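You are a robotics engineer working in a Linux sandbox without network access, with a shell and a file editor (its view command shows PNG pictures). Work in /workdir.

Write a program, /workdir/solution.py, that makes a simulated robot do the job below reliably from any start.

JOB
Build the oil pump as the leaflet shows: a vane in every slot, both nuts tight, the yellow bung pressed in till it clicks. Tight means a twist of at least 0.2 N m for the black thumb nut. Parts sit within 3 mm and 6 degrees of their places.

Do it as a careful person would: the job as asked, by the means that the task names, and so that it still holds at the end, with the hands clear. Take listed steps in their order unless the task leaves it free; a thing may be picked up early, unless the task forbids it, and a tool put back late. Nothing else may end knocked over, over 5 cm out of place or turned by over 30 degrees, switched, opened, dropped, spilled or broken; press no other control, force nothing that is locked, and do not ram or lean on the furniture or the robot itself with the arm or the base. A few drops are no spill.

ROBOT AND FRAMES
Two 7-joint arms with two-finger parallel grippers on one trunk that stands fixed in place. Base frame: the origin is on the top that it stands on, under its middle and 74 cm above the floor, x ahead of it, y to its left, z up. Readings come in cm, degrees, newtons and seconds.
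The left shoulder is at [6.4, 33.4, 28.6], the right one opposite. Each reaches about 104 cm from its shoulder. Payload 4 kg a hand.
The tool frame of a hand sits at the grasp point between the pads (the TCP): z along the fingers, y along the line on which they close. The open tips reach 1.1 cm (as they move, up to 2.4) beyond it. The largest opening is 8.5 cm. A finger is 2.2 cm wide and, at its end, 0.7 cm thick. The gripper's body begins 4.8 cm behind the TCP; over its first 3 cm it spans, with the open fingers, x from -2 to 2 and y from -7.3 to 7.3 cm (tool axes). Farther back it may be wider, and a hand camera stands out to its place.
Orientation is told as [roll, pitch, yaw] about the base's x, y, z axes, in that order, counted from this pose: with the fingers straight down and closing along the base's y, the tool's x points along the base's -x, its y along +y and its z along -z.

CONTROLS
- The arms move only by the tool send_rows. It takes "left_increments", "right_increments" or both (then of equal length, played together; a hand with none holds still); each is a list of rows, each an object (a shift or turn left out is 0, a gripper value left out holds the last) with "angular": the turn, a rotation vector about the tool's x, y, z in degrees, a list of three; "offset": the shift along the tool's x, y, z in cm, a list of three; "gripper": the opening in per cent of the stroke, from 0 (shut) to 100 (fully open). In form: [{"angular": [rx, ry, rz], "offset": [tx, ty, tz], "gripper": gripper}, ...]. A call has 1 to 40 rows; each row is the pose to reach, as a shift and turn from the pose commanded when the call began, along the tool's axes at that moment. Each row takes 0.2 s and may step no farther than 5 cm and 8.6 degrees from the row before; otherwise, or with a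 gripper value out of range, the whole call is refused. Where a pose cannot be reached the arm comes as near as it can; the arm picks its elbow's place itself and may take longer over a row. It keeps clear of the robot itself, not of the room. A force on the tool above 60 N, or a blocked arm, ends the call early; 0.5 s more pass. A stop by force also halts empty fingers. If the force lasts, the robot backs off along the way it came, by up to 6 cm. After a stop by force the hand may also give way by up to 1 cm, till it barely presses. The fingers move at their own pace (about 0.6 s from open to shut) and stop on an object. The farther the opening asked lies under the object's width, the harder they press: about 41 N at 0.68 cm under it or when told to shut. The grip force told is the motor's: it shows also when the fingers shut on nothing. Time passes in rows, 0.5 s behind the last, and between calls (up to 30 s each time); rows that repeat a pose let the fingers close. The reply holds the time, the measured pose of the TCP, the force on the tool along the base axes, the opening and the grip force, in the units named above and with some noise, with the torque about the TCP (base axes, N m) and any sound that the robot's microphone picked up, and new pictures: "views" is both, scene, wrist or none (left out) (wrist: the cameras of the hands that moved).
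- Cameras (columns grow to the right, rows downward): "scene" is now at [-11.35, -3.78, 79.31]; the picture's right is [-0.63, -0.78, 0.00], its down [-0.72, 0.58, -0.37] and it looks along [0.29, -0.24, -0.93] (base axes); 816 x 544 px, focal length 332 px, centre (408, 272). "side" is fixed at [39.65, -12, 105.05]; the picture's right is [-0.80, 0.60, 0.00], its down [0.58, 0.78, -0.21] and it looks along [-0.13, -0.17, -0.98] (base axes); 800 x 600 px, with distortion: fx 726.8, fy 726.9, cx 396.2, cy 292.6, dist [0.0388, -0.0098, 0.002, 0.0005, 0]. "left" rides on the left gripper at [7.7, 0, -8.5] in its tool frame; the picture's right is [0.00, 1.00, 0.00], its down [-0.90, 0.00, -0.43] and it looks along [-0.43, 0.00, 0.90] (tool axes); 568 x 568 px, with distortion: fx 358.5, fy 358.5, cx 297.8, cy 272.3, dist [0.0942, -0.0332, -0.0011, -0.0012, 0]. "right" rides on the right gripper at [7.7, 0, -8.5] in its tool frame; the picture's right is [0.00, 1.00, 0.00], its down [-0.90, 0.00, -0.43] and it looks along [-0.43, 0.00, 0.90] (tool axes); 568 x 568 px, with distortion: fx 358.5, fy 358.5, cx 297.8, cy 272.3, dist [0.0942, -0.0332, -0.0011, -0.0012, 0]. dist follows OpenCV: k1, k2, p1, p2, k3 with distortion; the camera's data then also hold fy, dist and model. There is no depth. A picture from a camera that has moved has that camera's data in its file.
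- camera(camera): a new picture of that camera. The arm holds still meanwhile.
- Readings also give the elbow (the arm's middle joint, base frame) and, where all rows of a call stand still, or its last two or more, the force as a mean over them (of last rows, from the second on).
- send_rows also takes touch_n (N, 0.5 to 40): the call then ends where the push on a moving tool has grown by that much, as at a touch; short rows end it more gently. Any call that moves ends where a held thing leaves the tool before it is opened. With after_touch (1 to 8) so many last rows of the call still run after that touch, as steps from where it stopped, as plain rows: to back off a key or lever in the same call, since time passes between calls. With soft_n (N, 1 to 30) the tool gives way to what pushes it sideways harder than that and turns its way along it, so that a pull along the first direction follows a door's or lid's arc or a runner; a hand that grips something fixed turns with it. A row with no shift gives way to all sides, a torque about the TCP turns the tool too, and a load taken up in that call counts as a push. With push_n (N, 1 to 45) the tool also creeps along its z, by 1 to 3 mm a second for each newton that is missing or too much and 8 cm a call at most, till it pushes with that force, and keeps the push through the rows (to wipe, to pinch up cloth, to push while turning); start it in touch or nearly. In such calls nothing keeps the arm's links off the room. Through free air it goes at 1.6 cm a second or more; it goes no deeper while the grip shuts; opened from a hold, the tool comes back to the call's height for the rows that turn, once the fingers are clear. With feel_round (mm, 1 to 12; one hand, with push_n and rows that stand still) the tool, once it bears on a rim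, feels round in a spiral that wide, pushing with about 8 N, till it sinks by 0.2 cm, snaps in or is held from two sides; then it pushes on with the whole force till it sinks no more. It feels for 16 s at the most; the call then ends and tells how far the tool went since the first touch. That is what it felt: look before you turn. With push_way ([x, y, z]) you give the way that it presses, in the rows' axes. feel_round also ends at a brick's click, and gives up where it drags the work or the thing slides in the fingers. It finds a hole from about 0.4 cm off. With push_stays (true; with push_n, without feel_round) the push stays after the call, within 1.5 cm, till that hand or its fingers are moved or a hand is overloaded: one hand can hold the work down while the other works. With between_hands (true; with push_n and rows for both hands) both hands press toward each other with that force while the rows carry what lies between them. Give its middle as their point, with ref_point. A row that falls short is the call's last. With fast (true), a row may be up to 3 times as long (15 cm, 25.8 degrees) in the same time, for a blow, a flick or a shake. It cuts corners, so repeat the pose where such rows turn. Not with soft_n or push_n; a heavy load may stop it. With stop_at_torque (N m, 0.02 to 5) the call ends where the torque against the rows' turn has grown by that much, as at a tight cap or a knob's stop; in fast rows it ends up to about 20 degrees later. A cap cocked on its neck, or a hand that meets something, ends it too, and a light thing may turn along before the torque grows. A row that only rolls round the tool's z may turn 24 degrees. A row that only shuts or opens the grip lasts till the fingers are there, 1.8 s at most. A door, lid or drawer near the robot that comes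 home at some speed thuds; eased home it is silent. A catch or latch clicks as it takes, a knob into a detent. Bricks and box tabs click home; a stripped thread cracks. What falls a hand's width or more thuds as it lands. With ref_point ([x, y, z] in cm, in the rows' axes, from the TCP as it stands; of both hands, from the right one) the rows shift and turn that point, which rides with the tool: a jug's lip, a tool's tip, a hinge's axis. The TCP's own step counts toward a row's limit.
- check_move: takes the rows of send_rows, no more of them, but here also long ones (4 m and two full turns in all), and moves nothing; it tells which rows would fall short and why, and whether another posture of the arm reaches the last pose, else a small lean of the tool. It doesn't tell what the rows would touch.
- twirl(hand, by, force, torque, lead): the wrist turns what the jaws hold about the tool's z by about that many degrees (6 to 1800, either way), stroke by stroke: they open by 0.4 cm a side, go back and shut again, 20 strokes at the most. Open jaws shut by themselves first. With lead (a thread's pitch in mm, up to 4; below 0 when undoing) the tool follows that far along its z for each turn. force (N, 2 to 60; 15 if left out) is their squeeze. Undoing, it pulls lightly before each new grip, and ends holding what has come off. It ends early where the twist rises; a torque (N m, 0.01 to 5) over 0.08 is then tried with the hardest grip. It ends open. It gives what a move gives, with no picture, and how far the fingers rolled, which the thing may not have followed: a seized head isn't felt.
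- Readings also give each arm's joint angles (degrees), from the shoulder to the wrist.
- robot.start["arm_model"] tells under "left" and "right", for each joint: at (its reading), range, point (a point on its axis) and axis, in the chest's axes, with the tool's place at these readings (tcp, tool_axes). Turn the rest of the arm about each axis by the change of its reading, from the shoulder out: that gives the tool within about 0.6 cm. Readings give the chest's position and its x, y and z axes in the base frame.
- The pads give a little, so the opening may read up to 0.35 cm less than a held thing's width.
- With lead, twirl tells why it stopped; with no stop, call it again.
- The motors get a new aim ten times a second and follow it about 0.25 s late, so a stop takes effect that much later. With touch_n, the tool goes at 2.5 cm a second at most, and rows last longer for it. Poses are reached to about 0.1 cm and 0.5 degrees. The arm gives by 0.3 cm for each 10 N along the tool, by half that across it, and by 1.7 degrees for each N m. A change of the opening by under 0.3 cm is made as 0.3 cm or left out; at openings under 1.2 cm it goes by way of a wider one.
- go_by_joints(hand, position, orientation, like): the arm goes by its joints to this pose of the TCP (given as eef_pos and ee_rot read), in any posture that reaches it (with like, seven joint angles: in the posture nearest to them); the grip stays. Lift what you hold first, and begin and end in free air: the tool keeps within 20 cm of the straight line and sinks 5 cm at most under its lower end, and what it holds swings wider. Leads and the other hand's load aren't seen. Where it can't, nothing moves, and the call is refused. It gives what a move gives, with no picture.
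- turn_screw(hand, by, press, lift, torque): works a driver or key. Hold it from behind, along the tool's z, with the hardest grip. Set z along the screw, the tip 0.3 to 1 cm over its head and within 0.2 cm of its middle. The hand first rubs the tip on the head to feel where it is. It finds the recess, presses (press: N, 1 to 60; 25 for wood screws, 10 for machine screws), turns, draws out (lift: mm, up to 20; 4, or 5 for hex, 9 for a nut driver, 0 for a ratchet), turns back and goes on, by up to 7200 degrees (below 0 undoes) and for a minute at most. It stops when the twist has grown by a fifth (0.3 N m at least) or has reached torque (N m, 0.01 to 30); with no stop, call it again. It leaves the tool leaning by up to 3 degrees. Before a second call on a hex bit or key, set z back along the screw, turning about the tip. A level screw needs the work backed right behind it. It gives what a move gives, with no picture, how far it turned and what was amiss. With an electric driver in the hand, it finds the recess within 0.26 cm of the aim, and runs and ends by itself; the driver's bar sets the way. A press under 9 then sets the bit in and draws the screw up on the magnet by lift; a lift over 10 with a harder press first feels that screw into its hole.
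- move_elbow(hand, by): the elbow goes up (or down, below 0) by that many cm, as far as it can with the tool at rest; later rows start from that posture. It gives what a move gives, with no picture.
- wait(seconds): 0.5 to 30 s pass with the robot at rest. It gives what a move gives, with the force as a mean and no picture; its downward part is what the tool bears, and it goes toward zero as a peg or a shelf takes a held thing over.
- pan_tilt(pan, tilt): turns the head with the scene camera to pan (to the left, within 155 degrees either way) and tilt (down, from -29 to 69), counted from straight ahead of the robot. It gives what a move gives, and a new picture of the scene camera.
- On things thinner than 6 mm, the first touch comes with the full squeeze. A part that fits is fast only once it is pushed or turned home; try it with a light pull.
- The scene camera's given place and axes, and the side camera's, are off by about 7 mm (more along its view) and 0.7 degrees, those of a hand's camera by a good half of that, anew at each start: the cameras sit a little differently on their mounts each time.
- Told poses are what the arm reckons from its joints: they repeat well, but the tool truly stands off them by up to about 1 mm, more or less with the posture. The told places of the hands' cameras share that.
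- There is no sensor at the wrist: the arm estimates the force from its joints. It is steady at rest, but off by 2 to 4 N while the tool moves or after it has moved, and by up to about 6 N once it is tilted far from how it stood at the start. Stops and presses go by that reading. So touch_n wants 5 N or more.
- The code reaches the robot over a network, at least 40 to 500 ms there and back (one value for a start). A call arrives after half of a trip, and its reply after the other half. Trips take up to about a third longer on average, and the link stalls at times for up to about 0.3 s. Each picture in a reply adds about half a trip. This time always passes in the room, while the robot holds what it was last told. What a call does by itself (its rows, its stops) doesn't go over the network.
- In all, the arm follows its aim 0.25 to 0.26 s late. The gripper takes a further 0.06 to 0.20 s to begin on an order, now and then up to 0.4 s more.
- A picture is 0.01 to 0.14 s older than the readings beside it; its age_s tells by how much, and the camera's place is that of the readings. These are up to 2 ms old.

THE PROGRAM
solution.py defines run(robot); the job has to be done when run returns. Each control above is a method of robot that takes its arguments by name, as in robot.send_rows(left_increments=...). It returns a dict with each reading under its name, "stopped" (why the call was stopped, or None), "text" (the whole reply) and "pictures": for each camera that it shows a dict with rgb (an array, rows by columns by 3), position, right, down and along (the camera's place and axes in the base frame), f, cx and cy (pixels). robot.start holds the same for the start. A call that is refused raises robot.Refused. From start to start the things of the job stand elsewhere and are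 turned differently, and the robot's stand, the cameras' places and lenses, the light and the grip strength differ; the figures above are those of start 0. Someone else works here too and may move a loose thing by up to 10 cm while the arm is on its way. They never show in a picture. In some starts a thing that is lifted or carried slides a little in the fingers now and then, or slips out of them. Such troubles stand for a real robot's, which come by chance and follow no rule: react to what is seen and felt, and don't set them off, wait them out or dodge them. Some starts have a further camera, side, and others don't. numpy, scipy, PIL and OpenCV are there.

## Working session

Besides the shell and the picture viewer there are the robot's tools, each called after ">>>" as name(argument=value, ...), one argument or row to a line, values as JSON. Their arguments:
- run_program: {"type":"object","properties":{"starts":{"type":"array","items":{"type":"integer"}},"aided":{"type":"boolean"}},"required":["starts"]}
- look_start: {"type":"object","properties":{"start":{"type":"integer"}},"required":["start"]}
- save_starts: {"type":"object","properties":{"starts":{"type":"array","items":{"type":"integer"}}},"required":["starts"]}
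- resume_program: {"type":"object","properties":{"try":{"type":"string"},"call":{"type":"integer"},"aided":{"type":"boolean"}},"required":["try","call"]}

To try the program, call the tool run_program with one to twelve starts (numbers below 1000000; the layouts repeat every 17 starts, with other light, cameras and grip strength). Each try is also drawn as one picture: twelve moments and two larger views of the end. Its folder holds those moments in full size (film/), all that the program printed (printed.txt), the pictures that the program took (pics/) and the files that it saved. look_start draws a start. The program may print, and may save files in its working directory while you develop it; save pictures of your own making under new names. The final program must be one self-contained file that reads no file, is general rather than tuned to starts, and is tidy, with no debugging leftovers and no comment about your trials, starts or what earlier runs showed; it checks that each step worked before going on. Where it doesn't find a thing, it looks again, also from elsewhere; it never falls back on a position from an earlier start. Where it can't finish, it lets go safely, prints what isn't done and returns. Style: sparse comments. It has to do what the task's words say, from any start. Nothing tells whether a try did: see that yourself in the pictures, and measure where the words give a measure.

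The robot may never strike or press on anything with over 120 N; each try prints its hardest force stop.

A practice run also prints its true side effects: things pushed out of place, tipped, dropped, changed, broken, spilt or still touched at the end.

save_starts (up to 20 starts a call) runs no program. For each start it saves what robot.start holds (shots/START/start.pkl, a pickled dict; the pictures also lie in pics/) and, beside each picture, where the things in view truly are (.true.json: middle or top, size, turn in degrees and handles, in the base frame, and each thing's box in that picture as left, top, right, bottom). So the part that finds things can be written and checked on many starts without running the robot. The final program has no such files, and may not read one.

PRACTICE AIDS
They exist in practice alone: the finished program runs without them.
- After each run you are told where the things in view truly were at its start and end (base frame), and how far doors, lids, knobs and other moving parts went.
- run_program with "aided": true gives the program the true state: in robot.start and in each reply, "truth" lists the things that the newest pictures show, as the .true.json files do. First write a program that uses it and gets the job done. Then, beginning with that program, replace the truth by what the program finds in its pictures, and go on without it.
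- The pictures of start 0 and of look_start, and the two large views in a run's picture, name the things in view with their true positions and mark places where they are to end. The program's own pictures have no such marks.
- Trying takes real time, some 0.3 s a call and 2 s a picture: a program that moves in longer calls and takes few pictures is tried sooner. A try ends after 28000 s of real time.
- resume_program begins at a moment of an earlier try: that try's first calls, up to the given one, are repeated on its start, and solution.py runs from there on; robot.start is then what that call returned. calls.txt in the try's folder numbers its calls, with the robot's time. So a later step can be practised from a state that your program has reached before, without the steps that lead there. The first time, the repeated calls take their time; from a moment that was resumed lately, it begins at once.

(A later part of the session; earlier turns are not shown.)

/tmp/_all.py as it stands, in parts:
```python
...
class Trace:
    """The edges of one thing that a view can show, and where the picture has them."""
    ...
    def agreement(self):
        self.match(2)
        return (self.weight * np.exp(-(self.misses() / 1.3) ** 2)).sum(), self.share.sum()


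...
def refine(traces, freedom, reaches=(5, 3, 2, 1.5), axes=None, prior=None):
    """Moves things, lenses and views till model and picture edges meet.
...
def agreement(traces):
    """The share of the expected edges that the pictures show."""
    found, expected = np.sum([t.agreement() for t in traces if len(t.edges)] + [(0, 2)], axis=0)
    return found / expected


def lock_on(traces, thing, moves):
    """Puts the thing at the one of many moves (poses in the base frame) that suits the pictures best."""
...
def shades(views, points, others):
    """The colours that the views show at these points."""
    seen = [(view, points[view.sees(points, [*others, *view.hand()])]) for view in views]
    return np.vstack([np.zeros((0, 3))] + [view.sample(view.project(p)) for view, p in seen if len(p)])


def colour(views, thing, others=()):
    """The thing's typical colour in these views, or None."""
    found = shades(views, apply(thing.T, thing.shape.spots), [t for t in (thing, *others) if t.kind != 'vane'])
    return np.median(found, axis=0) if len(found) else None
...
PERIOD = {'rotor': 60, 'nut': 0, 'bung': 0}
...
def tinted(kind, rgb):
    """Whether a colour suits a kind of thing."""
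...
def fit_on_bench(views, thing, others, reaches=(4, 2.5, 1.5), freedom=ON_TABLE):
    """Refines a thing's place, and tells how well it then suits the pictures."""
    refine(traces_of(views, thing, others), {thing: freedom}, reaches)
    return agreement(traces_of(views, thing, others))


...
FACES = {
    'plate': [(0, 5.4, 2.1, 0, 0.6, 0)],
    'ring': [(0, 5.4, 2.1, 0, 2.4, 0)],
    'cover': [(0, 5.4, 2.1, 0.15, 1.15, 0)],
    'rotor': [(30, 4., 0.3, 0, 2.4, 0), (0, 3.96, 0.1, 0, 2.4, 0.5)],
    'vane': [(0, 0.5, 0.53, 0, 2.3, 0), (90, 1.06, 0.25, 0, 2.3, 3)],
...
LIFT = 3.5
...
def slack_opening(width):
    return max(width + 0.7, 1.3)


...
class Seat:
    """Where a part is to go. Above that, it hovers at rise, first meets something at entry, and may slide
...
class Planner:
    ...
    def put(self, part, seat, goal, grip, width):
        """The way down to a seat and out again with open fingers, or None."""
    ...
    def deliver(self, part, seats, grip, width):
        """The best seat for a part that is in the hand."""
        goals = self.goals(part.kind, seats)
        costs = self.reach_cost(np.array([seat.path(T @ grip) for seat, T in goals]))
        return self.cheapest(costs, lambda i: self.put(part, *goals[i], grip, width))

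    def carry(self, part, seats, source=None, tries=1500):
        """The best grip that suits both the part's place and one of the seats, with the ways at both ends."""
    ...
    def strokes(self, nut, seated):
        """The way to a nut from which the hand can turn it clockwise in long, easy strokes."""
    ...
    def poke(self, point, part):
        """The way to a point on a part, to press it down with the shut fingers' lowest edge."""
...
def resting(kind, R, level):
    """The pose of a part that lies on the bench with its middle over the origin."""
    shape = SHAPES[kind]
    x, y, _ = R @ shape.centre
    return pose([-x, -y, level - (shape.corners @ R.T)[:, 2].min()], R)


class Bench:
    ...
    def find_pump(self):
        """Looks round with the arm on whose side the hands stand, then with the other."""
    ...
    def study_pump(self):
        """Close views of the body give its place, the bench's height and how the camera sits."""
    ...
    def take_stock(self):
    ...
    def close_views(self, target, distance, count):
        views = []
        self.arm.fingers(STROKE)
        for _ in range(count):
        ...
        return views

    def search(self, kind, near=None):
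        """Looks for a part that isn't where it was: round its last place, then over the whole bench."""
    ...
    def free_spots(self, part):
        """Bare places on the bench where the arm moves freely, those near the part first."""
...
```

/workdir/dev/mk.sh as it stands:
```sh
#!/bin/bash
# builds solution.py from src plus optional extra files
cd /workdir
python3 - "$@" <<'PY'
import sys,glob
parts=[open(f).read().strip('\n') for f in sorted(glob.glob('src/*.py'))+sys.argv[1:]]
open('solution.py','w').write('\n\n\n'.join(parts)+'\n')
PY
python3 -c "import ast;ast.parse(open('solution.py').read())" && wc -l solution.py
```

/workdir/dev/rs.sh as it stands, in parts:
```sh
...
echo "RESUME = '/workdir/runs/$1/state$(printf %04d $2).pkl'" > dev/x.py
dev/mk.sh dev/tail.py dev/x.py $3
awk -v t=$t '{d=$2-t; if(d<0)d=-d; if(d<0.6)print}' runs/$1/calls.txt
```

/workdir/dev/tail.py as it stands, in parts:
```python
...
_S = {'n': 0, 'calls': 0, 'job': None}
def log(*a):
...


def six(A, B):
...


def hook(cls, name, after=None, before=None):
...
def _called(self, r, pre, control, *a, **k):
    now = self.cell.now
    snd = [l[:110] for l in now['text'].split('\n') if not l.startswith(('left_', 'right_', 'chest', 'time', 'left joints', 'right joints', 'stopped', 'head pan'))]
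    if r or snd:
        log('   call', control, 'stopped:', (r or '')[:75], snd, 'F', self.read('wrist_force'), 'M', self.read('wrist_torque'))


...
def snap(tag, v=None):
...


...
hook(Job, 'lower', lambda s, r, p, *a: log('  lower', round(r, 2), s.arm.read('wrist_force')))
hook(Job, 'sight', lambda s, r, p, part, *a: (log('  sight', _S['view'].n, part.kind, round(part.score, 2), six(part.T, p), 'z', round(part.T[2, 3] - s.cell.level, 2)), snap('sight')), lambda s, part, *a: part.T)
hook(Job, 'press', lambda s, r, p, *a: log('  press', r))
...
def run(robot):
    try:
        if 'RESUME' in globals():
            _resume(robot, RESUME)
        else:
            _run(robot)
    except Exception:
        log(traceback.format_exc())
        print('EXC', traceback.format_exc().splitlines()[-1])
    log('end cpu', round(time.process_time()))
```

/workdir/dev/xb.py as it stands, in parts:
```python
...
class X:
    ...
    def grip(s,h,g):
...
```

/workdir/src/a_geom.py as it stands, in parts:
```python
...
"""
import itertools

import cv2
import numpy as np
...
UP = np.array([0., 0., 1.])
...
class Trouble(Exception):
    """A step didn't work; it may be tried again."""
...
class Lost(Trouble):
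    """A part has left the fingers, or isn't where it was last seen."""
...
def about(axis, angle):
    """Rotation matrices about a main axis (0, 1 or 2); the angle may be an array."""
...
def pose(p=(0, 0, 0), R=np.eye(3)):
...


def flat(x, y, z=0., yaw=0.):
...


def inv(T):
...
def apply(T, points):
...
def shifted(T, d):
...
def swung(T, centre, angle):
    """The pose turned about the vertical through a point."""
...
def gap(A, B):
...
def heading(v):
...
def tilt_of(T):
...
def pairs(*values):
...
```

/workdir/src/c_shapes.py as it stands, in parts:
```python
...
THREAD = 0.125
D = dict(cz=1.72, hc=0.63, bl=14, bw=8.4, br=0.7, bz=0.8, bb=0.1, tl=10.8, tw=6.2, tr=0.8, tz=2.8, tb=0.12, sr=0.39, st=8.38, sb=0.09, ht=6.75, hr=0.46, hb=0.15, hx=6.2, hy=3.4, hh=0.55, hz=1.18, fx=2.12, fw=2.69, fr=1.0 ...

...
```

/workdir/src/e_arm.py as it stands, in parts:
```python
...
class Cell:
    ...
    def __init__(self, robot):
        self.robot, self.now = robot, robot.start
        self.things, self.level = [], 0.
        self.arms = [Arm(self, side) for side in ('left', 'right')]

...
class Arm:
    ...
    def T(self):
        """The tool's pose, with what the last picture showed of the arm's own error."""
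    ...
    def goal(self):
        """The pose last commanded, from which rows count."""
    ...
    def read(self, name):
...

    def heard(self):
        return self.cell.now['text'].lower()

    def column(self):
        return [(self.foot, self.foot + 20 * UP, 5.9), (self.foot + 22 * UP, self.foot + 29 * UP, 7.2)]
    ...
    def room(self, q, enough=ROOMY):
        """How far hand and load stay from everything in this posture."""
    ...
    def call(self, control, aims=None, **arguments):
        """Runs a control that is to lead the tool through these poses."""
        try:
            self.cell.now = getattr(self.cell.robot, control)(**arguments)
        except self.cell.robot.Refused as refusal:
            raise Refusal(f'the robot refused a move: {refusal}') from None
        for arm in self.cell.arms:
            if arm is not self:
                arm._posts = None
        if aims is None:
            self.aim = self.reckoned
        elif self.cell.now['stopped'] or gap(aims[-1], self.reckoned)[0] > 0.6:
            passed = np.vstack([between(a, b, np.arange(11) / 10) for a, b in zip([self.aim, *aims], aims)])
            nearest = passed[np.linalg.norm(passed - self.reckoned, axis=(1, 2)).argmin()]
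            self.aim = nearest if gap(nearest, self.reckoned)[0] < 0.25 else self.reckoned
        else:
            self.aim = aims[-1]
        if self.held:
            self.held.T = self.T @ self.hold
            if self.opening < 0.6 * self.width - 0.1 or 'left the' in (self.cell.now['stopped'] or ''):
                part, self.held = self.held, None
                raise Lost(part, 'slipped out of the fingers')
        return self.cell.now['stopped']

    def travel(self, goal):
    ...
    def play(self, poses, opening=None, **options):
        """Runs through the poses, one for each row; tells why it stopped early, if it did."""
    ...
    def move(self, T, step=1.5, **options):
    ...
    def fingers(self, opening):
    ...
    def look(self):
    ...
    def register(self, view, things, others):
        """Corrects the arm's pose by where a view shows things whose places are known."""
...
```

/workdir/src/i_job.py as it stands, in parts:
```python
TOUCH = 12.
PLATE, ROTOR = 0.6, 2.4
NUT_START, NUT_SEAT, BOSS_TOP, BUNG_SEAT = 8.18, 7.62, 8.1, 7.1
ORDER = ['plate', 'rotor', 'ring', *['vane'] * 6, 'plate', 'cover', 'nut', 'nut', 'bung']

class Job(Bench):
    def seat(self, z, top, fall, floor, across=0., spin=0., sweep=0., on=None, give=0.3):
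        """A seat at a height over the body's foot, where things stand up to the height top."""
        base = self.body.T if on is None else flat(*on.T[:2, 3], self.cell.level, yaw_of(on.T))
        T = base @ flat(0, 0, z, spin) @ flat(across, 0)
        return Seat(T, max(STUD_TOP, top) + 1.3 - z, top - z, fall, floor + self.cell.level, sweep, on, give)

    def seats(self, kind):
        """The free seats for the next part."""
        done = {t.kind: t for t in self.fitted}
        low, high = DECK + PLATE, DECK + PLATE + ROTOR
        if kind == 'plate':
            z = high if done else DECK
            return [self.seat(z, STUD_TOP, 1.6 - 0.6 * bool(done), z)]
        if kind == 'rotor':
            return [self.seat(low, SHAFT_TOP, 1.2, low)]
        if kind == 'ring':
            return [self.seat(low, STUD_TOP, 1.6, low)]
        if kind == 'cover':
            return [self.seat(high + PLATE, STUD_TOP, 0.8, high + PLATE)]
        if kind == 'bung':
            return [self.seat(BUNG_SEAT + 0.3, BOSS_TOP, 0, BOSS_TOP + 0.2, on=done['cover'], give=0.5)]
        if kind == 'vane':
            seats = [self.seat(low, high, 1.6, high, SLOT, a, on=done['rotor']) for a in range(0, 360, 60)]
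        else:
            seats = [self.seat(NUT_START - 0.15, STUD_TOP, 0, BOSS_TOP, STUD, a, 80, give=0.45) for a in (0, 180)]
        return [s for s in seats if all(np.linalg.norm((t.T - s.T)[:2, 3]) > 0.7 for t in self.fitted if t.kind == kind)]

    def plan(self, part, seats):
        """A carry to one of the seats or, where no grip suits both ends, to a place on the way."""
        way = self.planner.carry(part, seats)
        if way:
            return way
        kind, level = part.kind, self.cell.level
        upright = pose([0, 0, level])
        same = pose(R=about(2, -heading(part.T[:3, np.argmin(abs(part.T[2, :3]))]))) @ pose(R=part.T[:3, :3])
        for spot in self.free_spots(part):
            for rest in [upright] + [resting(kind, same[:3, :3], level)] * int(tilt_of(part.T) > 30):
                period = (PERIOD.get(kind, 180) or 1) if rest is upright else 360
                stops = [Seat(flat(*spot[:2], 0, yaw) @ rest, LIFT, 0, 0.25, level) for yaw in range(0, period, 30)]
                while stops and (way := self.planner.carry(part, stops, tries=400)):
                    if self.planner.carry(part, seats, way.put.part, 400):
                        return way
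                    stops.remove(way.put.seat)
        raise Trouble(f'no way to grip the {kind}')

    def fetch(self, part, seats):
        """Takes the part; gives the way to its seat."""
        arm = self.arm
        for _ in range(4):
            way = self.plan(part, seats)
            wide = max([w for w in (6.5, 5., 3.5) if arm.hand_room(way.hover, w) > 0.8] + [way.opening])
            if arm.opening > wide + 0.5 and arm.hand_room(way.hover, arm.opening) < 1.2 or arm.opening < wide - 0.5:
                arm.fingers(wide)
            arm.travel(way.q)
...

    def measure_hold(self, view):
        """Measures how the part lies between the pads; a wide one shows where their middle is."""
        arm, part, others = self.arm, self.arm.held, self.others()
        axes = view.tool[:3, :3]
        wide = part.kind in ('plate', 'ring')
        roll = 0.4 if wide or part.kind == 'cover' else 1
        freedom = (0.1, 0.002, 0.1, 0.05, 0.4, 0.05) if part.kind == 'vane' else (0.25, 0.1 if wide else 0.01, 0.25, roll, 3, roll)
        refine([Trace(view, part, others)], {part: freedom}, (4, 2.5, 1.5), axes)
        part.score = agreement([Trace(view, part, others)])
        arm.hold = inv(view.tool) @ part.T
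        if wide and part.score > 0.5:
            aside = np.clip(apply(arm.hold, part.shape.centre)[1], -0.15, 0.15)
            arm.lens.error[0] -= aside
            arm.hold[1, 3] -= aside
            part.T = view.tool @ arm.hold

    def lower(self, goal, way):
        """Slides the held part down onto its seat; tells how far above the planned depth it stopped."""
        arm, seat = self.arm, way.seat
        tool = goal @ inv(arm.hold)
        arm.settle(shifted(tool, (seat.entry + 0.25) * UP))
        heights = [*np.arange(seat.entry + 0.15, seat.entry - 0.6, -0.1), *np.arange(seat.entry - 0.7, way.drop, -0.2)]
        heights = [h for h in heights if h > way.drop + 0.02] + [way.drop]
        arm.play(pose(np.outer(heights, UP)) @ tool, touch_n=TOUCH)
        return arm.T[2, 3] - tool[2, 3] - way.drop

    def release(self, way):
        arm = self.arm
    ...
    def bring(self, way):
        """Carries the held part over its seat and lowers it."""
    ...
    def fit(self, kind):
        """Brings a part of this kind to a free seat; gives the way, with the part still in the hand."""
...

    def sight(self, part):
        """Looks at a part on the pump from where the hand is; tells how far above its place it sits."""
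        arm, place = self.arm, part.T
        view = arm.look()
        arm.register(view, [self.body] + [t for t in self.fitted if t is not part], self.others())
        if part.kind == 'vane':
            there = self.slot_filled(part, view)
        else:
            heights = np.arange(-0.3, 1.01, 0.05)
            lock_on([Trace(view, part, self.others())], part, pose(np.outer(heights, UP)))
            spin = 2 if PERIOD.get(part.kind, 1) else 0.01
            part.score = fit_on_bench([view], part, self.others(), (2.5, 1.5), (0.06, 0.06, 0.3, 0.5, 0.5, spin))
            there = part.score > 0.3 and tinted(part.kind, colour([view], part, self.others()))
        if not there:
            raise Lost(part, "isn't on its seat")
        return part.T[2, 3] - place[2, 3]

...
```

```bash
cd /workdir && sed -i 's/gr=1, gs/gr=0.98, gs/' src/c_shapes.py && python3 - <<'EOF'
import re
s=open('src/e_arm.py').read()
s=s.replace("""        self.things, self.level = [], 0.
""","""        self.things, self.level, self.clicks = [], 0., 0
""")
s=s.replace("""    def heard(self):
        return self.cell.now['text'].lower()

""","")
s=s.replace("""        for arm in self.cell.arms:
            if arm is not self:
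                arm._posts = None
""","""        self.cell.clicks += bool(re.search('heard.*(snap|click)', self.cell.now['text']))
        for arm in self.cell.arms:
            if arm is not self:
                arm._posts = None
""")
open('src/e_arm.py','w').write(s)
s=open('src/a_geom.py').read()
s=s.replace("import itertools\n","import itertools\nimport re\n")
open('src/a_geom.py','w').write(s)

s=open('src/i_job.py').read()
s=s.replace("8.18, 7.62, 8.1, 7.1","8.18, 7.62, 8.1, 7.2").replace("BUNG_SEAT + 0.3, BOSS_TOP, 0, BOSS_TOP + 0.2","BUNG_SEAT + 0.2, BOSS_TOP, 0, BOSS_TOP + 0.2")
a=s.index("    def plan(self"); b=s.index("    def fetch(")
s=s[:a]+'''    def stops(self, part, fall):
        """Sets of places on the bench where the part may be put down, upright or as it lies now."""
        kind, level = part.kind, self.cell.level
        upright = pose([0, 0, level])
        same = about(2, -heading(part.T[:3, np.argmin(abs(part.T[2, :3]))])) @ part.T[:3, :3]
        for spot in self.free_spots(part):
            for rest in [upright] + [resting(kind, same, level)] * int(tilt_of(part.T) > 30):
                period = (PERIOD.get(kind, 180) or 1) if rest is upright else 360
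                yield [Seat(flat(*spot[:2], 0, yaw) @ rest, LIFT, 0, fall, level) for yaw in range(0, period, 30)]

    def plan(self, part, seats):
        """A carry to one of the seats or, where no grip suits both ends, to a place on the way."""
        way = self.planner.carry(part, seats)
        if way:
            return way
        for stops in self.stops(part, 0.25):
            while stops and (way := self.planner.carry(part, stops, tries=400)):
                if self.planner.carry(part, seats, way.put.part, 400):
                    return way
                stops.remove(way.put.seat)
        raise Trouble(f'no way to grip the {part.kind}')

'''+s[b:]
a=s.index("    def measure_hold("); b=s.index("    def lower(")
s=s[:a]+'''    def measure_hold(self, view):
        """Measures how the part lies between the pads, even after a slide; a wide one shows their middle."""
        arm, part, others = self.arm, self.arm.held, self.others()
        axes, expected = view.tool[:3, :3], part.T
        wide = part.kind in ('plate', 'ring')
        roll = 0.4 if wide or part.kind == 'cover' else 1
        freedom = (0.1, 0.05, 0.1, 0.05, 0.4, 0.05) if part.kind == 'vane' else (0.25, 0.1, 0.25, roll, 3, roll)
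        refine([Trace(view, part, others)], {part: freedom}, (4, 2.5, 1.5), axes)
        part.score, kept = agreement([Trace(view, part, others)]), part.T
        x, z, angle = pairs(*[np.arange(-0.9, 0.91, 0.075)] * 2, np.arange(-9, 10, 3))
        frame = pose(apply(expected, part.shape.centre), axes)
        part.T = expected
        lock_on([Trace(view, part, others)], part, frame @ pose(np.c_[x, 0 * x, z], about(1, angle)) @ inv(frame))
        refine([Trace(view, part, others)], {part: (0.4, *freedom[1:2], 0.4, freedom[3], 6, freedom[5])}, (4, 2.5, 1.5), axes)
        slid = agreement([Trace(view, part, others)])
        if slid > part.score + 0.12:
            part.score = slid
        else:
            part.T = kept
        arm.hold = inv(view.tool) @ part.T
        if wide and part.score > 0.5:
            aside = np.clip(apply(arm.hold, part.shape.centre)[1], -0.15, 0.15)
            arm.lens.error[0] -= aside
            arm.hold[1, 3] -= aside
            part.T = view.tool @ arm.hold

'''+s[b:]
a=s.index("    def sight(")
s=s[:a]+'''    def set_down(self):
        """Puts the held part on a bare place of the bench."""
        arm = self.arm
        for fall in (0.25, 1.5):
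            for stops in self.stops(arm.held, fall):
                way = self.planner.deliver(arm.held, stops, inv(arm.hold), arm.width)
                if way:
                    self.bring(way)
                    self.release(way).T = way.part
                    return
        raise Trouble(f'no place to put the {arm.held.kind} down')

    def shows(self, part, view):
        """Whether a view shows the part on the pump; if so, its place is measured."""
        self.arm.register(view, [self.body] + [t for t in self.fitted if t is not part], self.others())
        if part.kind == 'vane':
            return self.slot_filled(part, view)
        lock_on([Trace(view, part, self.others())], part, pose(np.outer(np.arange(-0.3, 1.01, 0.05), UP)))
        spin = 2 if PERIOD.get(part.kind, 1) else 0.01
        part.score = fit_on_bench([view], part, self.others(), (2.5, 1.5), (0.06, 0.06, 0.3, 0.5, 0.5, spin))
        return part.score > 0.3 and tinted(part.kind, colour([view], part, self.others()))

    def sight(self, part):
        """Looks at a part on the pump from where the hand is, and from elsewhere if that doesn't show it."""
        place, view = part.T, self.arm.look()
        if self.shows(part, view):
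            return
        self.retreat()
        for view in self.close_views(part.centre, 17, 2):
            part.T = place
            if self.shows(part, view):
                return
        part.T = place
        raise Lost(part, "isn't on its seat")

    def slot_filled(self, vane, view):
        """An empty slot shows the bronze plate below."""
        top = apply(vane.T, [(x, 0, 2.45) for x in (-0.3, -0.15, 0, 0.15, 0.3)])
        seen = shades([view], top, [self.body])
        return np.mean([tinted('vane', rgb) for rgb in seen] or [1]) > 0.7

    def press(self, part, point, depth, force):
        """Presses on a point of a part with the shut fingers."""
        arm = self.arm
        way = self.planner.poke(point, part)
        arm.travel(way.q)
        arm.register(arm.look(), [self.body] + [t for t in self.fitted if t is not part], self.others())
        arm.fingers(0)
        arm.move(shifted(way.tool, 0.5 * UP), 1.)
        arm.move(shifted(way.tool, -(depth + 0.03 * force) * UP), 0.1, touch_n=force)
        arm.move(shifted(way.tool, LIFT * UP), 0.7)
        arm.fingers(5)

    def stack(self, kind):
        way = self.fit(kind)
        part = self.release(way)
        part.T = way.part
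        self.arm.fingers(max(self.arm.opening, 5))
        self.sight(part)
        self.fitted.append(part)

    def start_nut(self):
        """Sets a nut on a stud and turns it till a light pull shows that the thread has it."""
        arm = self.arm
        way = self.fit('nut')
        pressed, axis = arm.goal, way.part[:3, 3]
        arm.play([swung(pressed, axis, -a) for a in np.linspace(0, way.seat.sweep, 14)[1:]])
        before = arm.T
        arm.move(shifted(arm.goal, (before[2, 3] - arm.goal[2, 3] + 0.3) * UP), 0.15)
        if arm.T[2, 3] - before[2, 3] > 0.17:
            raise Trouble("the nut didn't take the thread")
        arm.move(before, 0.15)
        nut = self.release(way)
        nut.T = flat(*axis[:2], self.cell.level + NUT_START)
        return nut

    def tighten(self, nut):
        """Turns the nut in strokes till it sinks no more and the pads slip on it in their hardest grip."""
        arm, width = self.arm, FACES['nut'][0][1]
        seat = flat(*nut.T[:2, 3], self.cell.level + NUT_SEAT)
        way = self.planner.strokes(nut, shifted(seat, 0.1 * UP))
        arm.fingers(width + 1.4)
        arm.travel(way.q)
        self.sight(nut)
        tool = shifted(way.tool, (nut.T - seat)[:3, 3] * (1, 1, 0))
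        if gap(arm.T, way.hover)[0] > 1:
            raise Trouble('the nut is hard to see')
        if arm.move(tool, 0.5, touch_n=TOUCH):
            self.planner.shunned.append(way.tool)
            raise Trouble('the fingers met something beside the nut')
        turns = [swung(tool, nut.T[:3, 3], -a) for a in np.linspace(0, way.sweep, int(way.sweep / 8) + 2)]
        heights = []
        for _ in range(10):
            arm.fingers(width + 1.4)
            if not self.shows(nut, arm.look()):
                raise Trouble('the nut is hard to see')
            heights.append(nut.T[2, 3] - seat[2, 3])
            if len(heights) > 2 and heights[-3] - heights[-1] < 0.16 > heights[-1] - 0.1:
                arm.move(shifted(tool, LIFT * UP), 0.7)
                return
            for _ in range(round(450 / way.sweep)):
                stopped = arm.play(turns, 0) or arm.play(turns[::-1], width + 0.8)
                if stopped:
                    raise Trouble(f'the hand was stopped at the nut: {stopped}')
        raise Trouble("the nut doesn't run down")

    def set_bung(self):
        """Sets the bung in its hole and pushes it on while the pads keep it straight."""
        way = self.fit('bung')
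        self.arm.move(shifted(self.arm.goal, -0.9 * UP), 0.1, touch_n=22.)
        bung = self.release(way)
        bung.T = way.part
        self.arm.fingers(5)
        return bung

    def press_home(self, bung):
        for force in (30., 40., 40., None):
            self.sight(bung)
            height = bung.T[2, 3] - self.cell.level - BUNG_SEAT
            if height < (0.5 if self.cell.clicks else 0.2):
                return
            if force:
                self.cell.clicks = 0
                self.press(bung, apply(bung.T, [0, 0, 2]), height, force)
        raise Trouble("the bung doesn't click home")

    def survey(self):
        self.find_pump()
        self.take_stock()
        self.study_pump()

    def add(self, kind):
        if kind in ('nut', 'bung'):
            start, finish = (self.start_nut, self.tighten) if kind == 'nut' else (self.set_bung, self.press_home)
            self.begun = self.begun or start()
            finish(self.begun)
            self.fitted.append(self.begun)
            self.begun = None
        else:
            self.stack(kind)

    def retreat(self):
        """Lifts the hand, with what it holds, till it is in free air."""
        arm = self.arm
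        if not arm.held and arm.read('finger_force') > 3 and arm.opening > 0.2:
            arm.fingers(slack_opening(arm.opening))
        for _ in range(8):
            if arm.room(arm.q) > 1:
                return
            arm.move(shifted(arm.goal, UP), 0.5, touch_n=20.)

    def recover(self, trouble):
        self.retreat()
        if isinstance(trouble, Lost):
            self.cell.things.remove(trouble.part)
            self.begun = None
            self.search(trouble.part.kind, trouble.part.centre)
        elif self.arm.held:
            self.set_down()

    def assemble(self):
        trouble, failures = None, 0
        while len(self.fitted) < len(ORDER):
            try:
                if trouble:
                    self.recover(trouble)
                self.add(ORDER[len(self.fitted)])
                trouble, failures = None, 0
            except Trouble as new:
                trouble, failures = new, failures + 1
                if failures > 7:
                    raise
        self.retreat()


def run(robot):
    job = Job(robot)
    job.survey()
    job.assemble()
'''
s=s.replace("class Job(Bench):\n","class Job(Bench):\n    begun = None\n\n")
open('src/i_job.py','w').write(s)

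s=open('dev/tail.py').read()
s=s.replace("hook(Job, 'sight', lambda s, r, p, part, *a: (log('  sight', _S['view'].n, part.kind, round(part.score, 2), six(part.T, p), 'z', round(part.T[2, 3] - s.cell.level, 2)), snap('sight')), lambda s, part, *a: part.T)",
"hook(Job, 'shows', lambda s, r, p, part, v: (log('  sight', v.n, part.kind, r, round(part.score, 2), six(part.T, p), 'z', round(part.T[2, 3] - s.cell.level, 2)), snap('sight', v)), lambda s, part, *a: part.T)\nhook(Job, 'recover', None, lambda s, t: log('** recover', t))\nhook(Job, 'set_down', lambda s, r, p: log('  set down'))\nhook(Bench, 'close_views', lambda s, r, p, *a: [snap('close', v) for v in r])")
s=s.replace("log('end cpu', round(time.process_time()))","log('end cpu', round(time.process_time()), 'fitted', len(_S['job'].fitted))")
s=s.replace("stopped:', (r or '')[:75]","stopped:', (r or '')[:130]")
s=s.replace("if r or snd:","if (r and 'changed by as much' not in r) or snd:")
open('dev/tail.py','w').write(s)
EOF
dev/mk.sh dev/tail.py
```

```text
2098 solution.py
```

>>> run_program(
  starts=[19,21,25,26,29,31],
)

```text
start 19: the program ran to its end; ended at 490 s after 257 calls; force stops 0; side effects: none; picture: runs/020_start19/film.png
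truly, at the start (base frame, cm): port plate middle [15.0, 77.5, 2.2], turned -90.0 degrees; port plate middle [24.0, 77.5, 2.2], turned -90.0 degrees; pump rotor middle [20.2, 40.9, 1.2], turned 177.0 degrees; cam ring middle [8.8, 64.5, 1.2], turned 120.0 degrees; pump vane middle [16.5, 30.2, 1.8], turned 0.0 degrees; pump vane middle [16.5, 26.0, 1.8], turned 0.0 degrees; pump vane middle [16.5, 21.8, 1.8], turned 0.0 degrees; pump vane middle [24.0, 30.2, 1.8], turned 0.0 degrees; pump vane middle [24.0, 26.0, 1.8], turned 0.0 degrees; pump vane middle [24.0, 21.8, 1.8], turned 0.0 degrees; pump cover middle [2.2, 46.8, 0.9], turned -172.0 degrees; black thumb nut middle [20.3, 62.9, 0.8], turned 54.0 degrees; black thumb nut middle [20.2, 32.0, 0.8], turned -172.0 degrees; priming bung middle [6.9, 21.0, 1.0], turned -158.0 degrees; pump leaflet middle [47.6, 50.5, 13.3], turned -83.0 degrees; pen pot middle [52.0, 13.0, 4.9], turned -90.0 degrees
truly, at the end (base frame, cm): port plate middle [18.5, 51.0, 3.1], turned 90.0 degrees; port plate middle [24.0, 77.5, 2.2], turned -90.0 degrees; pump rotor middle [18.5, 51.0, 4.6], turned -90.0 degrees; cam ring middle [18.5, 51.0, 4.6], turned 90.0 degrees; pump vane middle [12.0, 52.0, 0.3], turned 115.0 degrees; pump vane middle [19.3, 29.6, 1.2], turned 33.0 degrees; pump vane middle [19.8, 50.3, 4.6], turned -30.0 degrees; pump vane middle [18.5, 52.5, 4.6], turned 89.0 degrees; pump vane middle [18.5, 49.6, 4.6], turned 90.0 degrees; pump vane middle [36.9, 45.5, 1.2], turned -2.0 degrees; pump cover middle [2.2, 46.8, 0.9], turned -172.0 degrees; black thumb nut middle [20.3, 62.9, 0.8], turned 54.0 degrees; black thumb nut middle [20.2, 32.0, 0.8], turned -172.0 degrees; priming bung middle [6.9, 21.0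, 1.0], turned -158.0 degrees; pump leaflet middle [47.6, 50.5, 13.3], turned -83.0 degrees; box leaflet middle [44.9, -25.0, 13.3], turned -90.0 degrees
truly, parts that move: spares box left back ear turns from 90 (shut) to 0 (open) degrees: 0 at the start, 0 to 0 on the way, 0 at the end; spares box inner wall turns from 90 (shut) to 0 (open) degrees: 0 at the start, 0 to 0 on the way, 0 at the end; spares box wall top turns from 90 (shut) to 0 (open) degrees: -0 at the start, -0 to -0 on the way, -0 at the end
EXC <run_path>.Trouble: no way to grip the vane

start 21: the program ran to its end; ended at 1134 s after 543 calls; force stops 0; side effects: none; picture: runs/020_start21/film.png
truly, at the start (base frame, cm): port plate middle [20.0, -72.5, 2.2], turned 90.0 degrees; port plate middle [11.0, -72.5, 2.2], turned 90.0 degrees; pump rotor middle [8.7, -52.7, 1.2], turned 46.0 degrees; cam ring middle [30.8, -73.6, 1.2], turned 82.0 degrees; pump vane middle [18.5, -25.2, 1.8], turned -180.0 degrees; pump vane middle [18.5, -21.0, 1.8], turned -180.0 degrees; pump vane middle [18.5, -16.8, 1.8], turned -180.0 degrees; pump vane middle [11.0, -25.2, 1.8], turned -180.0 degrees; pump vane middle [11.0, -21.0, 1.8], turned -180.0 degrees; pump vane middle [11.0, -16.8, 1.8], turned -180.0 degrees; pump cover middle [16.6, -58.6, 0.9], turned 97.0 degrees; black thumb nut middle [17.6, -11.4, 0.8], turned 80.0 degrees; black thumb nut middle [25.7, -32.7, 0.8], turned -42.0 degrees; priming bung middle [28.3, -38.7, 1.0], turned -138.0 degrees; spares box right front ear middle [30.9, 13.2, 0.2], turned to -0.0 degrees (shut 90.0, open 0.0); spares box inner wall middle [21.0, 8.3, 0.2], turned to 0.0 degrees (shut 90.0, open 0.0)
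truly, at the end (base frame, cm): port plate middle [12.6, -44.8, 2.6], turned -90.0 degrees; port plate middle [16.5, -46.0, 3.1], turned 90.0 degrees; pump rotor middle [16.5, -46.0, 4.6], turned 30.0 degrees; cam ring middle [16.5, -46.0, 4.6], turned -90.0 degrees; pump vane middle [16.6, -44.0, 6.2], turned 90.0 degrees; pump vane middle [16.5, -47.8, 4.6], turned -89.0 degrees; pump vane middle [17.9, -46.8, 4.6], turned 152.0 degrees; pump vane middle [22.1, -44.2, 0.6], turned -36.0 degrees; pump vane middle [15.2, -45.2, 4.6], turned 150.0 degrees; pump vane middle [15.2, -46.8, 4.6], turned -150.0 degrees; pump cover middle [16.6, -58.6, 0.9], turned 97.0 degrees; black thumb nut middle [17.6, -11.4, 0.8], turned 80.0 degrees; black thumb nut middle [25.7, -32.7, 0.8], turned -42.0 degrees; priming bung middle [28.3, -38.7, 1.0], turned -138.0 degrees; pen pot middle [-17.0, -8.0, 4.9], turned 90.0 degrees; spares box left front ear middle [11.1, 13.2, 0.2], turned to -0.0 degrees (shut 90.0, open 0.0)
truly, parts that move: spares box right front ear turns from 90 (shut) to 0 (open) degrees: -0 at the start, -0 to -0 on the way, -0 at the end; spares box inner wall turns from 90 (shut) to 0 (open) degrees: 0 at the start, 0 to 0 on the way, 0 at the end; spares box right back ear turns from 90 (shut) to 0 (open) degrees: 0 at the start, 0 to 0 on the way, 0 at the end; spares box right side turns from 90 (shut) to 0 (open) degrees: 0 at the start, 0 to 0 on the way, 0 at the end; spares box wall top turns from 90 (shut) to 0 (open) degrees: -0 at the start, -0 to -0 on the way, -0 at the end; spares box left front ear turns from 90 (shut) to 0 (open) degrees: -0 at the start, -0 to -0 on the way, -0 at the end
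EXC <run_path>.Trouble: no plate is to be seen

start 25: the program ran to its end; ended at 325 s after 193 calls; force stops 0; side effects: none; picture: runs/020_start25/film.png
truly, at the start (base frame, cm): port plate middle [20.0, -62.5, 2.2], turned 90.0 degrees; port plate middle [11.0, -62.5, 2.2], turned 90.0 degrees; pump rotor middle [29.9, -56.5, 1.2], turned -175.0 degrees; cam ring middle [29.9, -41.6, 1.2], turned 3.0 degrees; pump vane middle [18.5, -15.2, 1.8], turned -180.0 degrees; pump vane middle [18.5, -11.0, 1.8], turned -180.0 degrees; pump vane middle [18.5, -6.8, 1.8], turned -180.0 degrees; pump vane middle [11.0, -15.2, 1.8], turned -180.0 degrees; pump vane middle [11.0, -11.0, 1.8], turned -180.0 degrees; pump vane middle [11.0, -6.8, 1.8], turned -180.0 degrees; pump cover middle [12.1, -48.0, 0.9], turned -3.0 degrees; black thumb nut middle [2.7, -15.4, 0.8], turned 63.0 degrees; black thumb nut middle [19.9, 1.1, 0.8], turned 176.0 degrees; priming bung middle [11.5, -23.2, 1.0], turned -125.0 degrees
truly, at the end (base frame, cm): port plate middle [16.5, -36.0, 3.1], turned 89.0 degrees; port plate middle [11.0, -62.5, 2.2], turned 90.0 degrees; pump rotor middle [16.5, -36.0, 4.6], turned -151.0 degrees; cam ring middle [16.5, -36.0, 4.6], turned -90.0 degrees; pump vane middle [35.7, -35.9, 0.6], turned -90.0 degrees; pump vane middle [18.5, -11.0, 1.8], turned -180.0 degrees; pump vane middle [18.5, -6.8, 1.8], turned -180.0 degrees; pump vane middle [11.0, -15.2, 1.8], turned -180.0 degrees; pump vane middle [11.0, -11.0, 1.8], turned -180.0 degrees; pump vane middle [11.0, -6.8, 1.8], turned -180.0 degrees; pump cover middle [12.1, -48.0, 0.9], turned -3.0 degrees; black thumb nut middle [2.7, -15.4, 0.8], turned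 63.0 degrees; black thumb nut middle [19.9, 1.1, 0.8], turned 176.0 degrees; priming bung middle [11.5, -23.2, 1.0], turned -125.0 degrees; spares box right front ear middle [30.9, 23.2, 0.2], turned to -0.0 degrees (shut 90.0, open 0.0); spares box front wall middle [21.0, 23.4, 0.2], turned to -0.0 degrees (shut 90.0, open 0.0)
truly, parts that move: spares box right front ear turns from 90 (shut) to 0 (open) degrees: -0 at the start, -0 to -0 on the way, -0 at the end; spares box front wall turns from 90 (shut) to 0 (open) degrees: -0 at the start, -0 to -0 on the way, -0 at the end; spares box inner wall turns from 90 (shut) to 0 (open) degrees: 0 at the start, 0 to 0 on the way, 0 at the end; spares box wall top turns from 90 (shut) to 0 (open) degrees: -0 at the start, -0 to -0 on the way, -0 at the end
EXC <run_path>.Trouble: the fingers missed the vane

start 26: the program ran to its end; ended at 1164 s after 451 calls; force stops 0; side effects: none; picture: runs/020_start26/film.png
truly, at the start (base frame, cm): port plate middle [15.0, 77.5, 2.2], turned -90.0 degrees; port plate middle [24.0, 77.5, 2.2], turned -90.0 degrees; pump rotor middle [3.4, 66.7, 1.2], turned 109.0 degrees; cam ring middle [18.2, 64.9, 1.2], turned -175.0 degrees; pump vane middle [16.5, 30.2, 1.8], turned 0.0 degrees; pump vane middle [16.5, 26.0, 1.8], turned 0.0 degrees; pump vane middle [16.5, 21.8, 1.8], turned 0.0 degrees; pump vane middle [24.0, 30.2, 1.8], turned 0.0 degrees; pump vane middle [24.0, 26.0, 1.8], turned 0.0 degrees; pump vane middle [24.0, 21.8, 1.8], turned 0.0 degrees; pump cover middle [8.7, 53.8, 0.9], turned -72.0 degrees; black thumb nut middle [12.2, 12.3, 0.8], turned 7.0 degrees; black thumb nut middle [25.0, 39.0, 0.8], turned -13.0 degrees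; priming bung middle [20.3, 20.3, 1.0], turned -160.0 degrees; pump leaflet middle [46.0, 56.6, 13.3], turned -98.0 degrees; pen pot middle [52.0, 13.0, 4.9], turned -90.0 degrees
truly, at the end (base frame, cm): port plate middle [18.5, 51.0, 6.1], turned 90.0 degrees; port plate middle [18.6, 51.0, 3.1], turned 90.0 degrees; pump rotor middle [18.5, 51.0, 4.6], turned -30.0 degrees; cam ring middle [18.5, 51.0, 4.6], turned 90.0 degrees; pump vane middle [18.6, 52.9, 4.6], turned -91.0 degrees; pump vane middle [17.2, 51.8, 4.6], turned 149.0 degrees; pump vane middle [19.8, 50.2, 4.6], turned -30.0 degrees; pump vane middle [19.9, 51.7, 4.6], turned 30.0 degrees; pump vane middle [17.2, 50.2, 4.6], turned 31.0 degrees; pump vane middle [18.5, 49.4, 4.6], turned 90.0 degrees; pump cover middle [18.5, 51.0, 7.2], turned -90.0 degrees; black thumb nut middle [18.5, 47.0, 8.3], turned -16.0 degrees; black thumb nut middle [18.5, 55.0, 8.3], turned -56.0 degrees; priming bung middle [18.5, 51.0, 8.2], turned -62.0 degrees; pump leaflet middle [46.0, 56.6, 13.3], turned -98.0 degrees; box leaflet middle [44.9, -25.0, 13.3], turned -90.0 degrees
truly, parts that move: spares box left back ear turns from 90 (shut) to 0 (open) degrees: 0 at the start, 0 to 0 on the way, 0 at the end; spares box inner wall turns from 90 (shut) to 0 (open) degrees: 0 at the start, 0 to 0 on the way, 0 at the end; spares box wall top turns from 90 (shut) to 0 (open) degrees: -0 at the start, -0 to -0 on the way, -0 at the end

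start 29: the program ran to its end; ended at 578 s after 272 calls; force stops 2, the hardest at 67 N; side effects: pump vane is still touched; picture: runs/020_start29/film.png
truly, at the start (base frame, cm): port plate middle [20.0, -72.5, 2.2], turned 90.0 degrees; port plate middle [11.0, -72.5, 2.2], turned 90.0 degrees; pump rotor middle [3.2, -43.4, 1.2], turned 175.0 degrees; cam ring middle [33.5, -70.6, 1.2], turned 136.0 degrees; pump vane middle [18.5, -25.2, 1.8], turned -180.0 degrees; pump vane middle [18.5, -21.0, 1.8], turned -180.0 degrees; pump vane middle [18.5, -16.8, 1.8], turned -180.0 degrees; pump vane middle [11.0, -25.2, 1.8], turned -180.0 degrees; pump vane middle [11.0, -21.0, 1.8], turned -180.0 degrees; pump vane middle [11.0, -16.8, 1.8], turned -180.0 degrees; pump cover middle [8.0, -60.2, 0.9], turned 74.0 degrees; black thumb nut middle [21.2, -59.5, 0.8], turned -103.0 degrees; black thumb nut middle [24.5, -40.4, 0.8], turned -105.0 degrees; priming bung middle [24.0, -14.8, 1.0], turned 7.0 degrees; pump leaflet middle [-13.0, -50.6, 13.3], turned 86.0 degrees; spares box right front ear middle [30.9, 13.2, 0.2], turned to -0.0 degrees (shut 90.0, open 0.0)
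truly, at the end (base frame, cm): port plate middle [20.0, -72.5, 2.2], turned 90.0 degrees; port plate middle [16.5, -46.0, 3.1], turned 90.0 degrees; pump rotor middle [16.5, -46.0, 4.6], turned -151.0 degrees; cam ring middle [16.4, -46.0, 4.6], turned -90.0 degrees; pump vane middle [16.5, -47.5, 4.6], turned 89.0 degrees; pump vane middle [16.5, -44.5, 4.6], turned 91.0 degrees; pump vane middle [17.8, -46.8, 4.6], turned 150.0 degrees; pump vane middle [17.8, -45.3, 4.6], turned -151.0 degrees; pump vane middle [15.2, -45.2, 4.6], turned 150.0 degrees; pump vane middle [26.0, -55.3, 2.6], turned 60.0 degrees; pump cover middle [8.0, -60.2, 0.9], turned 74.0 degrees; black thumb nut middle [21.2, -59.5, 0.8], turned -103.0 degrees; black thumb nut middle [24.5, -40.4, 0.8], turned -105.0 degrees; priming bung middle [24.0, -14.8, 1.0], turned 7.0 degrees; pump leaflet middle [-13.0, -50.6, 13.3], turned 86.0 degrees; spares box right back ear middle [30.9, 33.2, 0.2], turned to 0.0 degrees (shut 90.0, open 0.0)
truly, parts that move: spares box right front ear turns from 90 (shut) to 0 (open) degrees: -0 at the start, -0 to -0 on the way, -0 at the end; spares box right back ear turns from 90 (shut) to 0 (open) degrees: 0 at the start, 0 to 0 on the way, 0 at the end; spares box right side turns from 90 (shut) to 0 (open) degrees: 0 at the start, 0 to 0 on the way, 0 at the end; spares box inner wall turns from 90 (shut) to 0 (open) degrees: 0 at the start, 0 to 0 on the way, 0 at the end; spares box wall top turns from 90 (shut) to 0 (open) degrees: -0 at the start, -0 to -0 on the way, -0 at the end; spares box left front ear turns from 90 (shut) to 0 (open) degrees: -0 at the start, -0 to -0 on the way, -0 at the end
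EXC <run_path>.Trouble: no place to put the vane down

start 31: the program ran to its end; ended at 562 s after 281 calls; force stops 2, the hardest at 72 N; side effects: pump vane is still touched; picture: runs/020_start31/film.png
truly, at the start (base frame, cm): port plate middle [20.0, -62.5, 2.2], turned 90.0 degrees; port plate middle [11.0, -62.5, 2.2], turned 90.0 degrees; pump rotor middle [29.3, -56.0, 1.2], turned -79.0 degrees; cam ring middle [24.4, -37.5, 1.2], turned 127.0 degrees; pump vane middle [18.5, -15.2, 1.8], turned -180.0 degrees; pump vane middle [18.5, -11.0, 1.8], turned -180.0 degrees; pump vane middle [18.5, -6.8, 1.8], turned -180.0 degrees; pump vane middle [11.0, -15.2, 1.8], turned -180.0 degrees; pump vane middle [11.0, -11.0, 1.8], turned -180.0 degrees; pump vane middle [11.0, -6.8, 1.8], turned -180.0 degrees; pump cover middle [9.9, -45.6, 0.9], turned 136.0 degrees; black thumb nut middle [35.3, -40.5, 0.8], turned 76.0 degrees; black thumb nut middle [35.3, -26.8, 0.8], turned -150.0 degrees; priming bung middle [15.6, -22.4, 1.0], turned 67.0 degrees
truly, at the end (base frame, cm): port plate middle [16.5, -36.0, 3.1], turned 90.0 degrees; port plate middle [11.0, -62.5, 2.2], turned 90.0 degrees; pump rotor middle [16.5, -36.0, 4.6], turned 152.0 degrees; cam ring middle [16.5, -36.0, 4.6], turned 90.0 degrees; pump vane middle [20.4, -19.4, 1.2], turned 174.0 degrees; pump vane middle [21.7, -27.7, 1.2], turned 161.0 degrees; pump vane middle [22.0, -13.4, 0.3], turned 170.0 degrees; pump vane middle [32.4, -47.7, 2.6], turned -150.0 degrees; pump vane middle [11.0, -11.0, 1.8], turned -180.0 degrees; pump vane middle [11.0, -6.8, 1.8], turned -180.0 degrees; pump cover middle [9.9, -45.6, 0.9], turned 136.0 degrees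; black thumb nut middle [35.3, -40.5, 0.8], turned 76.0 degrees; black thumb nut middle [35.3, -26.8, 0.8], turned -150.0 degrees; priming bung middle [15.6, -22.4, 1.0], turned 67.0 degrees; spares box right side middle [30.9, 33.3, 0.2], turned to 0.0 degrees (shut 90.0, open 0.0); spares box right front ear middle [30.9, 23.2, 0.2], turned to -0.0 degrees (shut 90.0, open 0.0)
truly, parts that move: spares box right side turns from 90 (shut) to 0 (open) degrees: 0 at the start, 0 to 0 on the way, 0 at the end; spares box right front ear turns from 90 (shut) to 0 (open) degrees: -0 at the start, -0 to -0 on the way, -0 at the end; spares box inner wall turns from 90 (shut) to 0 (open) degrees: 0 at the start, 0 to 0 on the way, 0 at the end; spares box wall top turns from 90 (shut) to 0 (open) degrees: -0 at the start, -0 to -0 on the way, -0 at the end
EXC <run_path>.Trouble: no place to put the vane down
```

```bash
cd /workdir; cat > dev/lg.sh <<'EOF'
#!/bin/bash
# lg.sh RUN [from-pattern] [width] [drop-pattern]
grep -v '^  \|^Trace\|^$' /workdir/runs/$1/log.txt | sed -n "/${2:-study}/,\$p" | grep -v "${4:-settle\|register}" | sed 's/np.float64//g;s/array//g;s/  */ /g;s/\[ /[/g;s/ \]/]/g;s/-0\. /0 /g;s/0\. /0 /g;s/-0\.\]/0]/g;s/ 0\./ ./g;s/-0\./-./g;s/^\[\([0-9]*\) [0-9]*\]/\1/' | cut -c1-${3:-170}
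EOF
dev/lg.sh 020_start19 "checkpoint.*vane" 150 | head -90
```

```text
94 == checkpoint 94 vane
94 plan vane final cost 4.7 lean 30 drop 1.05 open 1.90 cpu 2
97 confirm 20 vane True .77 [0.05 .06 .01 0 .01 .12]
102 held vane .53 35.5 [-.01 0 -.02 0 -.09 .]
111 hold 21 .58 [-.01 0 -.01 0 .06 0] lens -.61
113 lower .01 [-1. .1 .6]
117 sight 22 vane True .58 [0 0 0 0 0 .] z 3.4
117 == checkpoint 117 vane
117 plan vane final cost 5.0 lean 30 drop 1.20 open 1.90 cpu 0
121 confirm 23 vane True .76 [0.04 -.01 0 0 .01 -.28]
126 held vane .53 35.2 [0 0 -.02 0 .21 .]
128 !! call Lost the vane slipped out of the fingers
128 ** recover the vane slipped out of the fingers
135 seek vane []
148 seek vane []
148 !! recover Trouble no vane is to be seen
148 ** recover no vane is to be seen
148 == checkpoint 148 vane
148 plan vane final cost 5.2 lean 35 drop .98 open 1.90 cpu 2
151 confirm 32 vane True .76 [0.01 -.01 -.04 -.01 .01 .24]
156 held vane .53 35.8 [-.02 0 -.05 0 -.09 .]
160 hold 33 .51 [0.97 0 -.66 0 8.43 .] lens -.61
164 lower .75 [1.3 2.2 3.1]
166 hold 34 .62 [0.07 0 .32 0 -5.39 0] lens -.61
170 lower .82 [1.2 2.7 2.5]
172 hold 35 .52 [0.92 -.01 1.04 0 2.94 0] lens -.61
175 lower .09 [-1.3 2.1 1.2]
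179 sight 36 vane False .52 [0 0 0 0 0 .] z 3.4
185 sight 37 vane False .52 [0 0 0 0 0 .] z 3.4
185 sight 38 vane True .52 [0 0 0 0 0 .] z 3.4
185 == checkpoint 185 vane
185 plan vane final cost 4.0 lean 15 drop .78 open 1.90 cpu 2
189 confirm 39 vane True .64 [-.06 .08 -.03 .02 0 -.07]
194 held vane .48 35.2 [-.01 0 -.01 0 -.1 .]
196 !! call Lost the vane slipped out of the fingers
196 ** recover the vane slipped out of the fingers
203 seek vane [(([24.1, 43.1, 1.2]), 0, (0.69))]
203 == checkpoint 203 vane
203 plan vane final cost 4.2 lean 15 drop .78 open 1.90 cpu 2
205 confirm 42 vane True .65 [-.01 -.02 .02 .01 0 -.28]
210 held vane .48 35.5 [0.01 0 .02 0 0 .]
214 hold 43 .31 [-.02 .01 -.02 0 0 .] lens -.61
216 lower -.0 [2. 1.4 2.4]
220 sight 44 vane True .31 [0 0 0 0 0 .] z 3.4
220 == checkpoint 220 vane
220 plan vane final cost 4.5 lean 20 drop 1.03 open 1.90 cpu 2
224 confirm 45 vane True .69 [0.02 -.03 -.03 .01 0 -.15]
229 held vane .53 35.6 [0.05 0 .03 0 .09 .]
232 hold 46 .54 [-.03 .01 -.03 0 -.01 .] lens -.61
234 lower -.04 [-.4 2.5 1.]
238 sight 47 vane True .54 [0 0 0 0 0 .] z 3.4
238 == checkpoint 238 vane
238 plan vane final cost 4.1 lean 15 drop .78 open 1.90 cpu 1
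242 confirm 48 vane True .77 [0.01 .01 0 0 .02 -.35]
247 held vane .48 34.9 [0.01 0 .05 0 .11 .]
250 !! call Lost the vane slipped out of the fingers
250 ** recover the vane slipped out of the fingers
257 seek vane [(([11.8, 51.9, .3]), 90, (0.65))]
257 == checkpoint 257 vane
257 !! plan Trouble no way to grip the vane
257 ** recover no way to grip the vane
257 == checkpoint 257 vane
257 !! plan Trouble no way to grip the vane
257 ** recover no way to grip the vane
257 == checkpoint 257 vane
257 !! plan Trouble no way to grip the vane
257 ** recover no way to grip the vane
257 == checkpoint 257 vane
257 !! plan Trouble no way to grip the vane
257 ** recover no way to grip the vane
257 == checkpoint 257 vane
257 !! plan Trouble no way to grip the vane
257 ** recover no way to grip the vane
257 == checkpoint 257 vane
257 !! plan Trouble no way to grip the vane
257 ** recover no way to grip the vane
257 == checkpoint 257 vane
257 !! plan Trouble no way to grip the vane
257 Traceback (most recent call last):
<run_path>.Trouble: no way to grip the vane
257 end cpu 599 fitted 7
```

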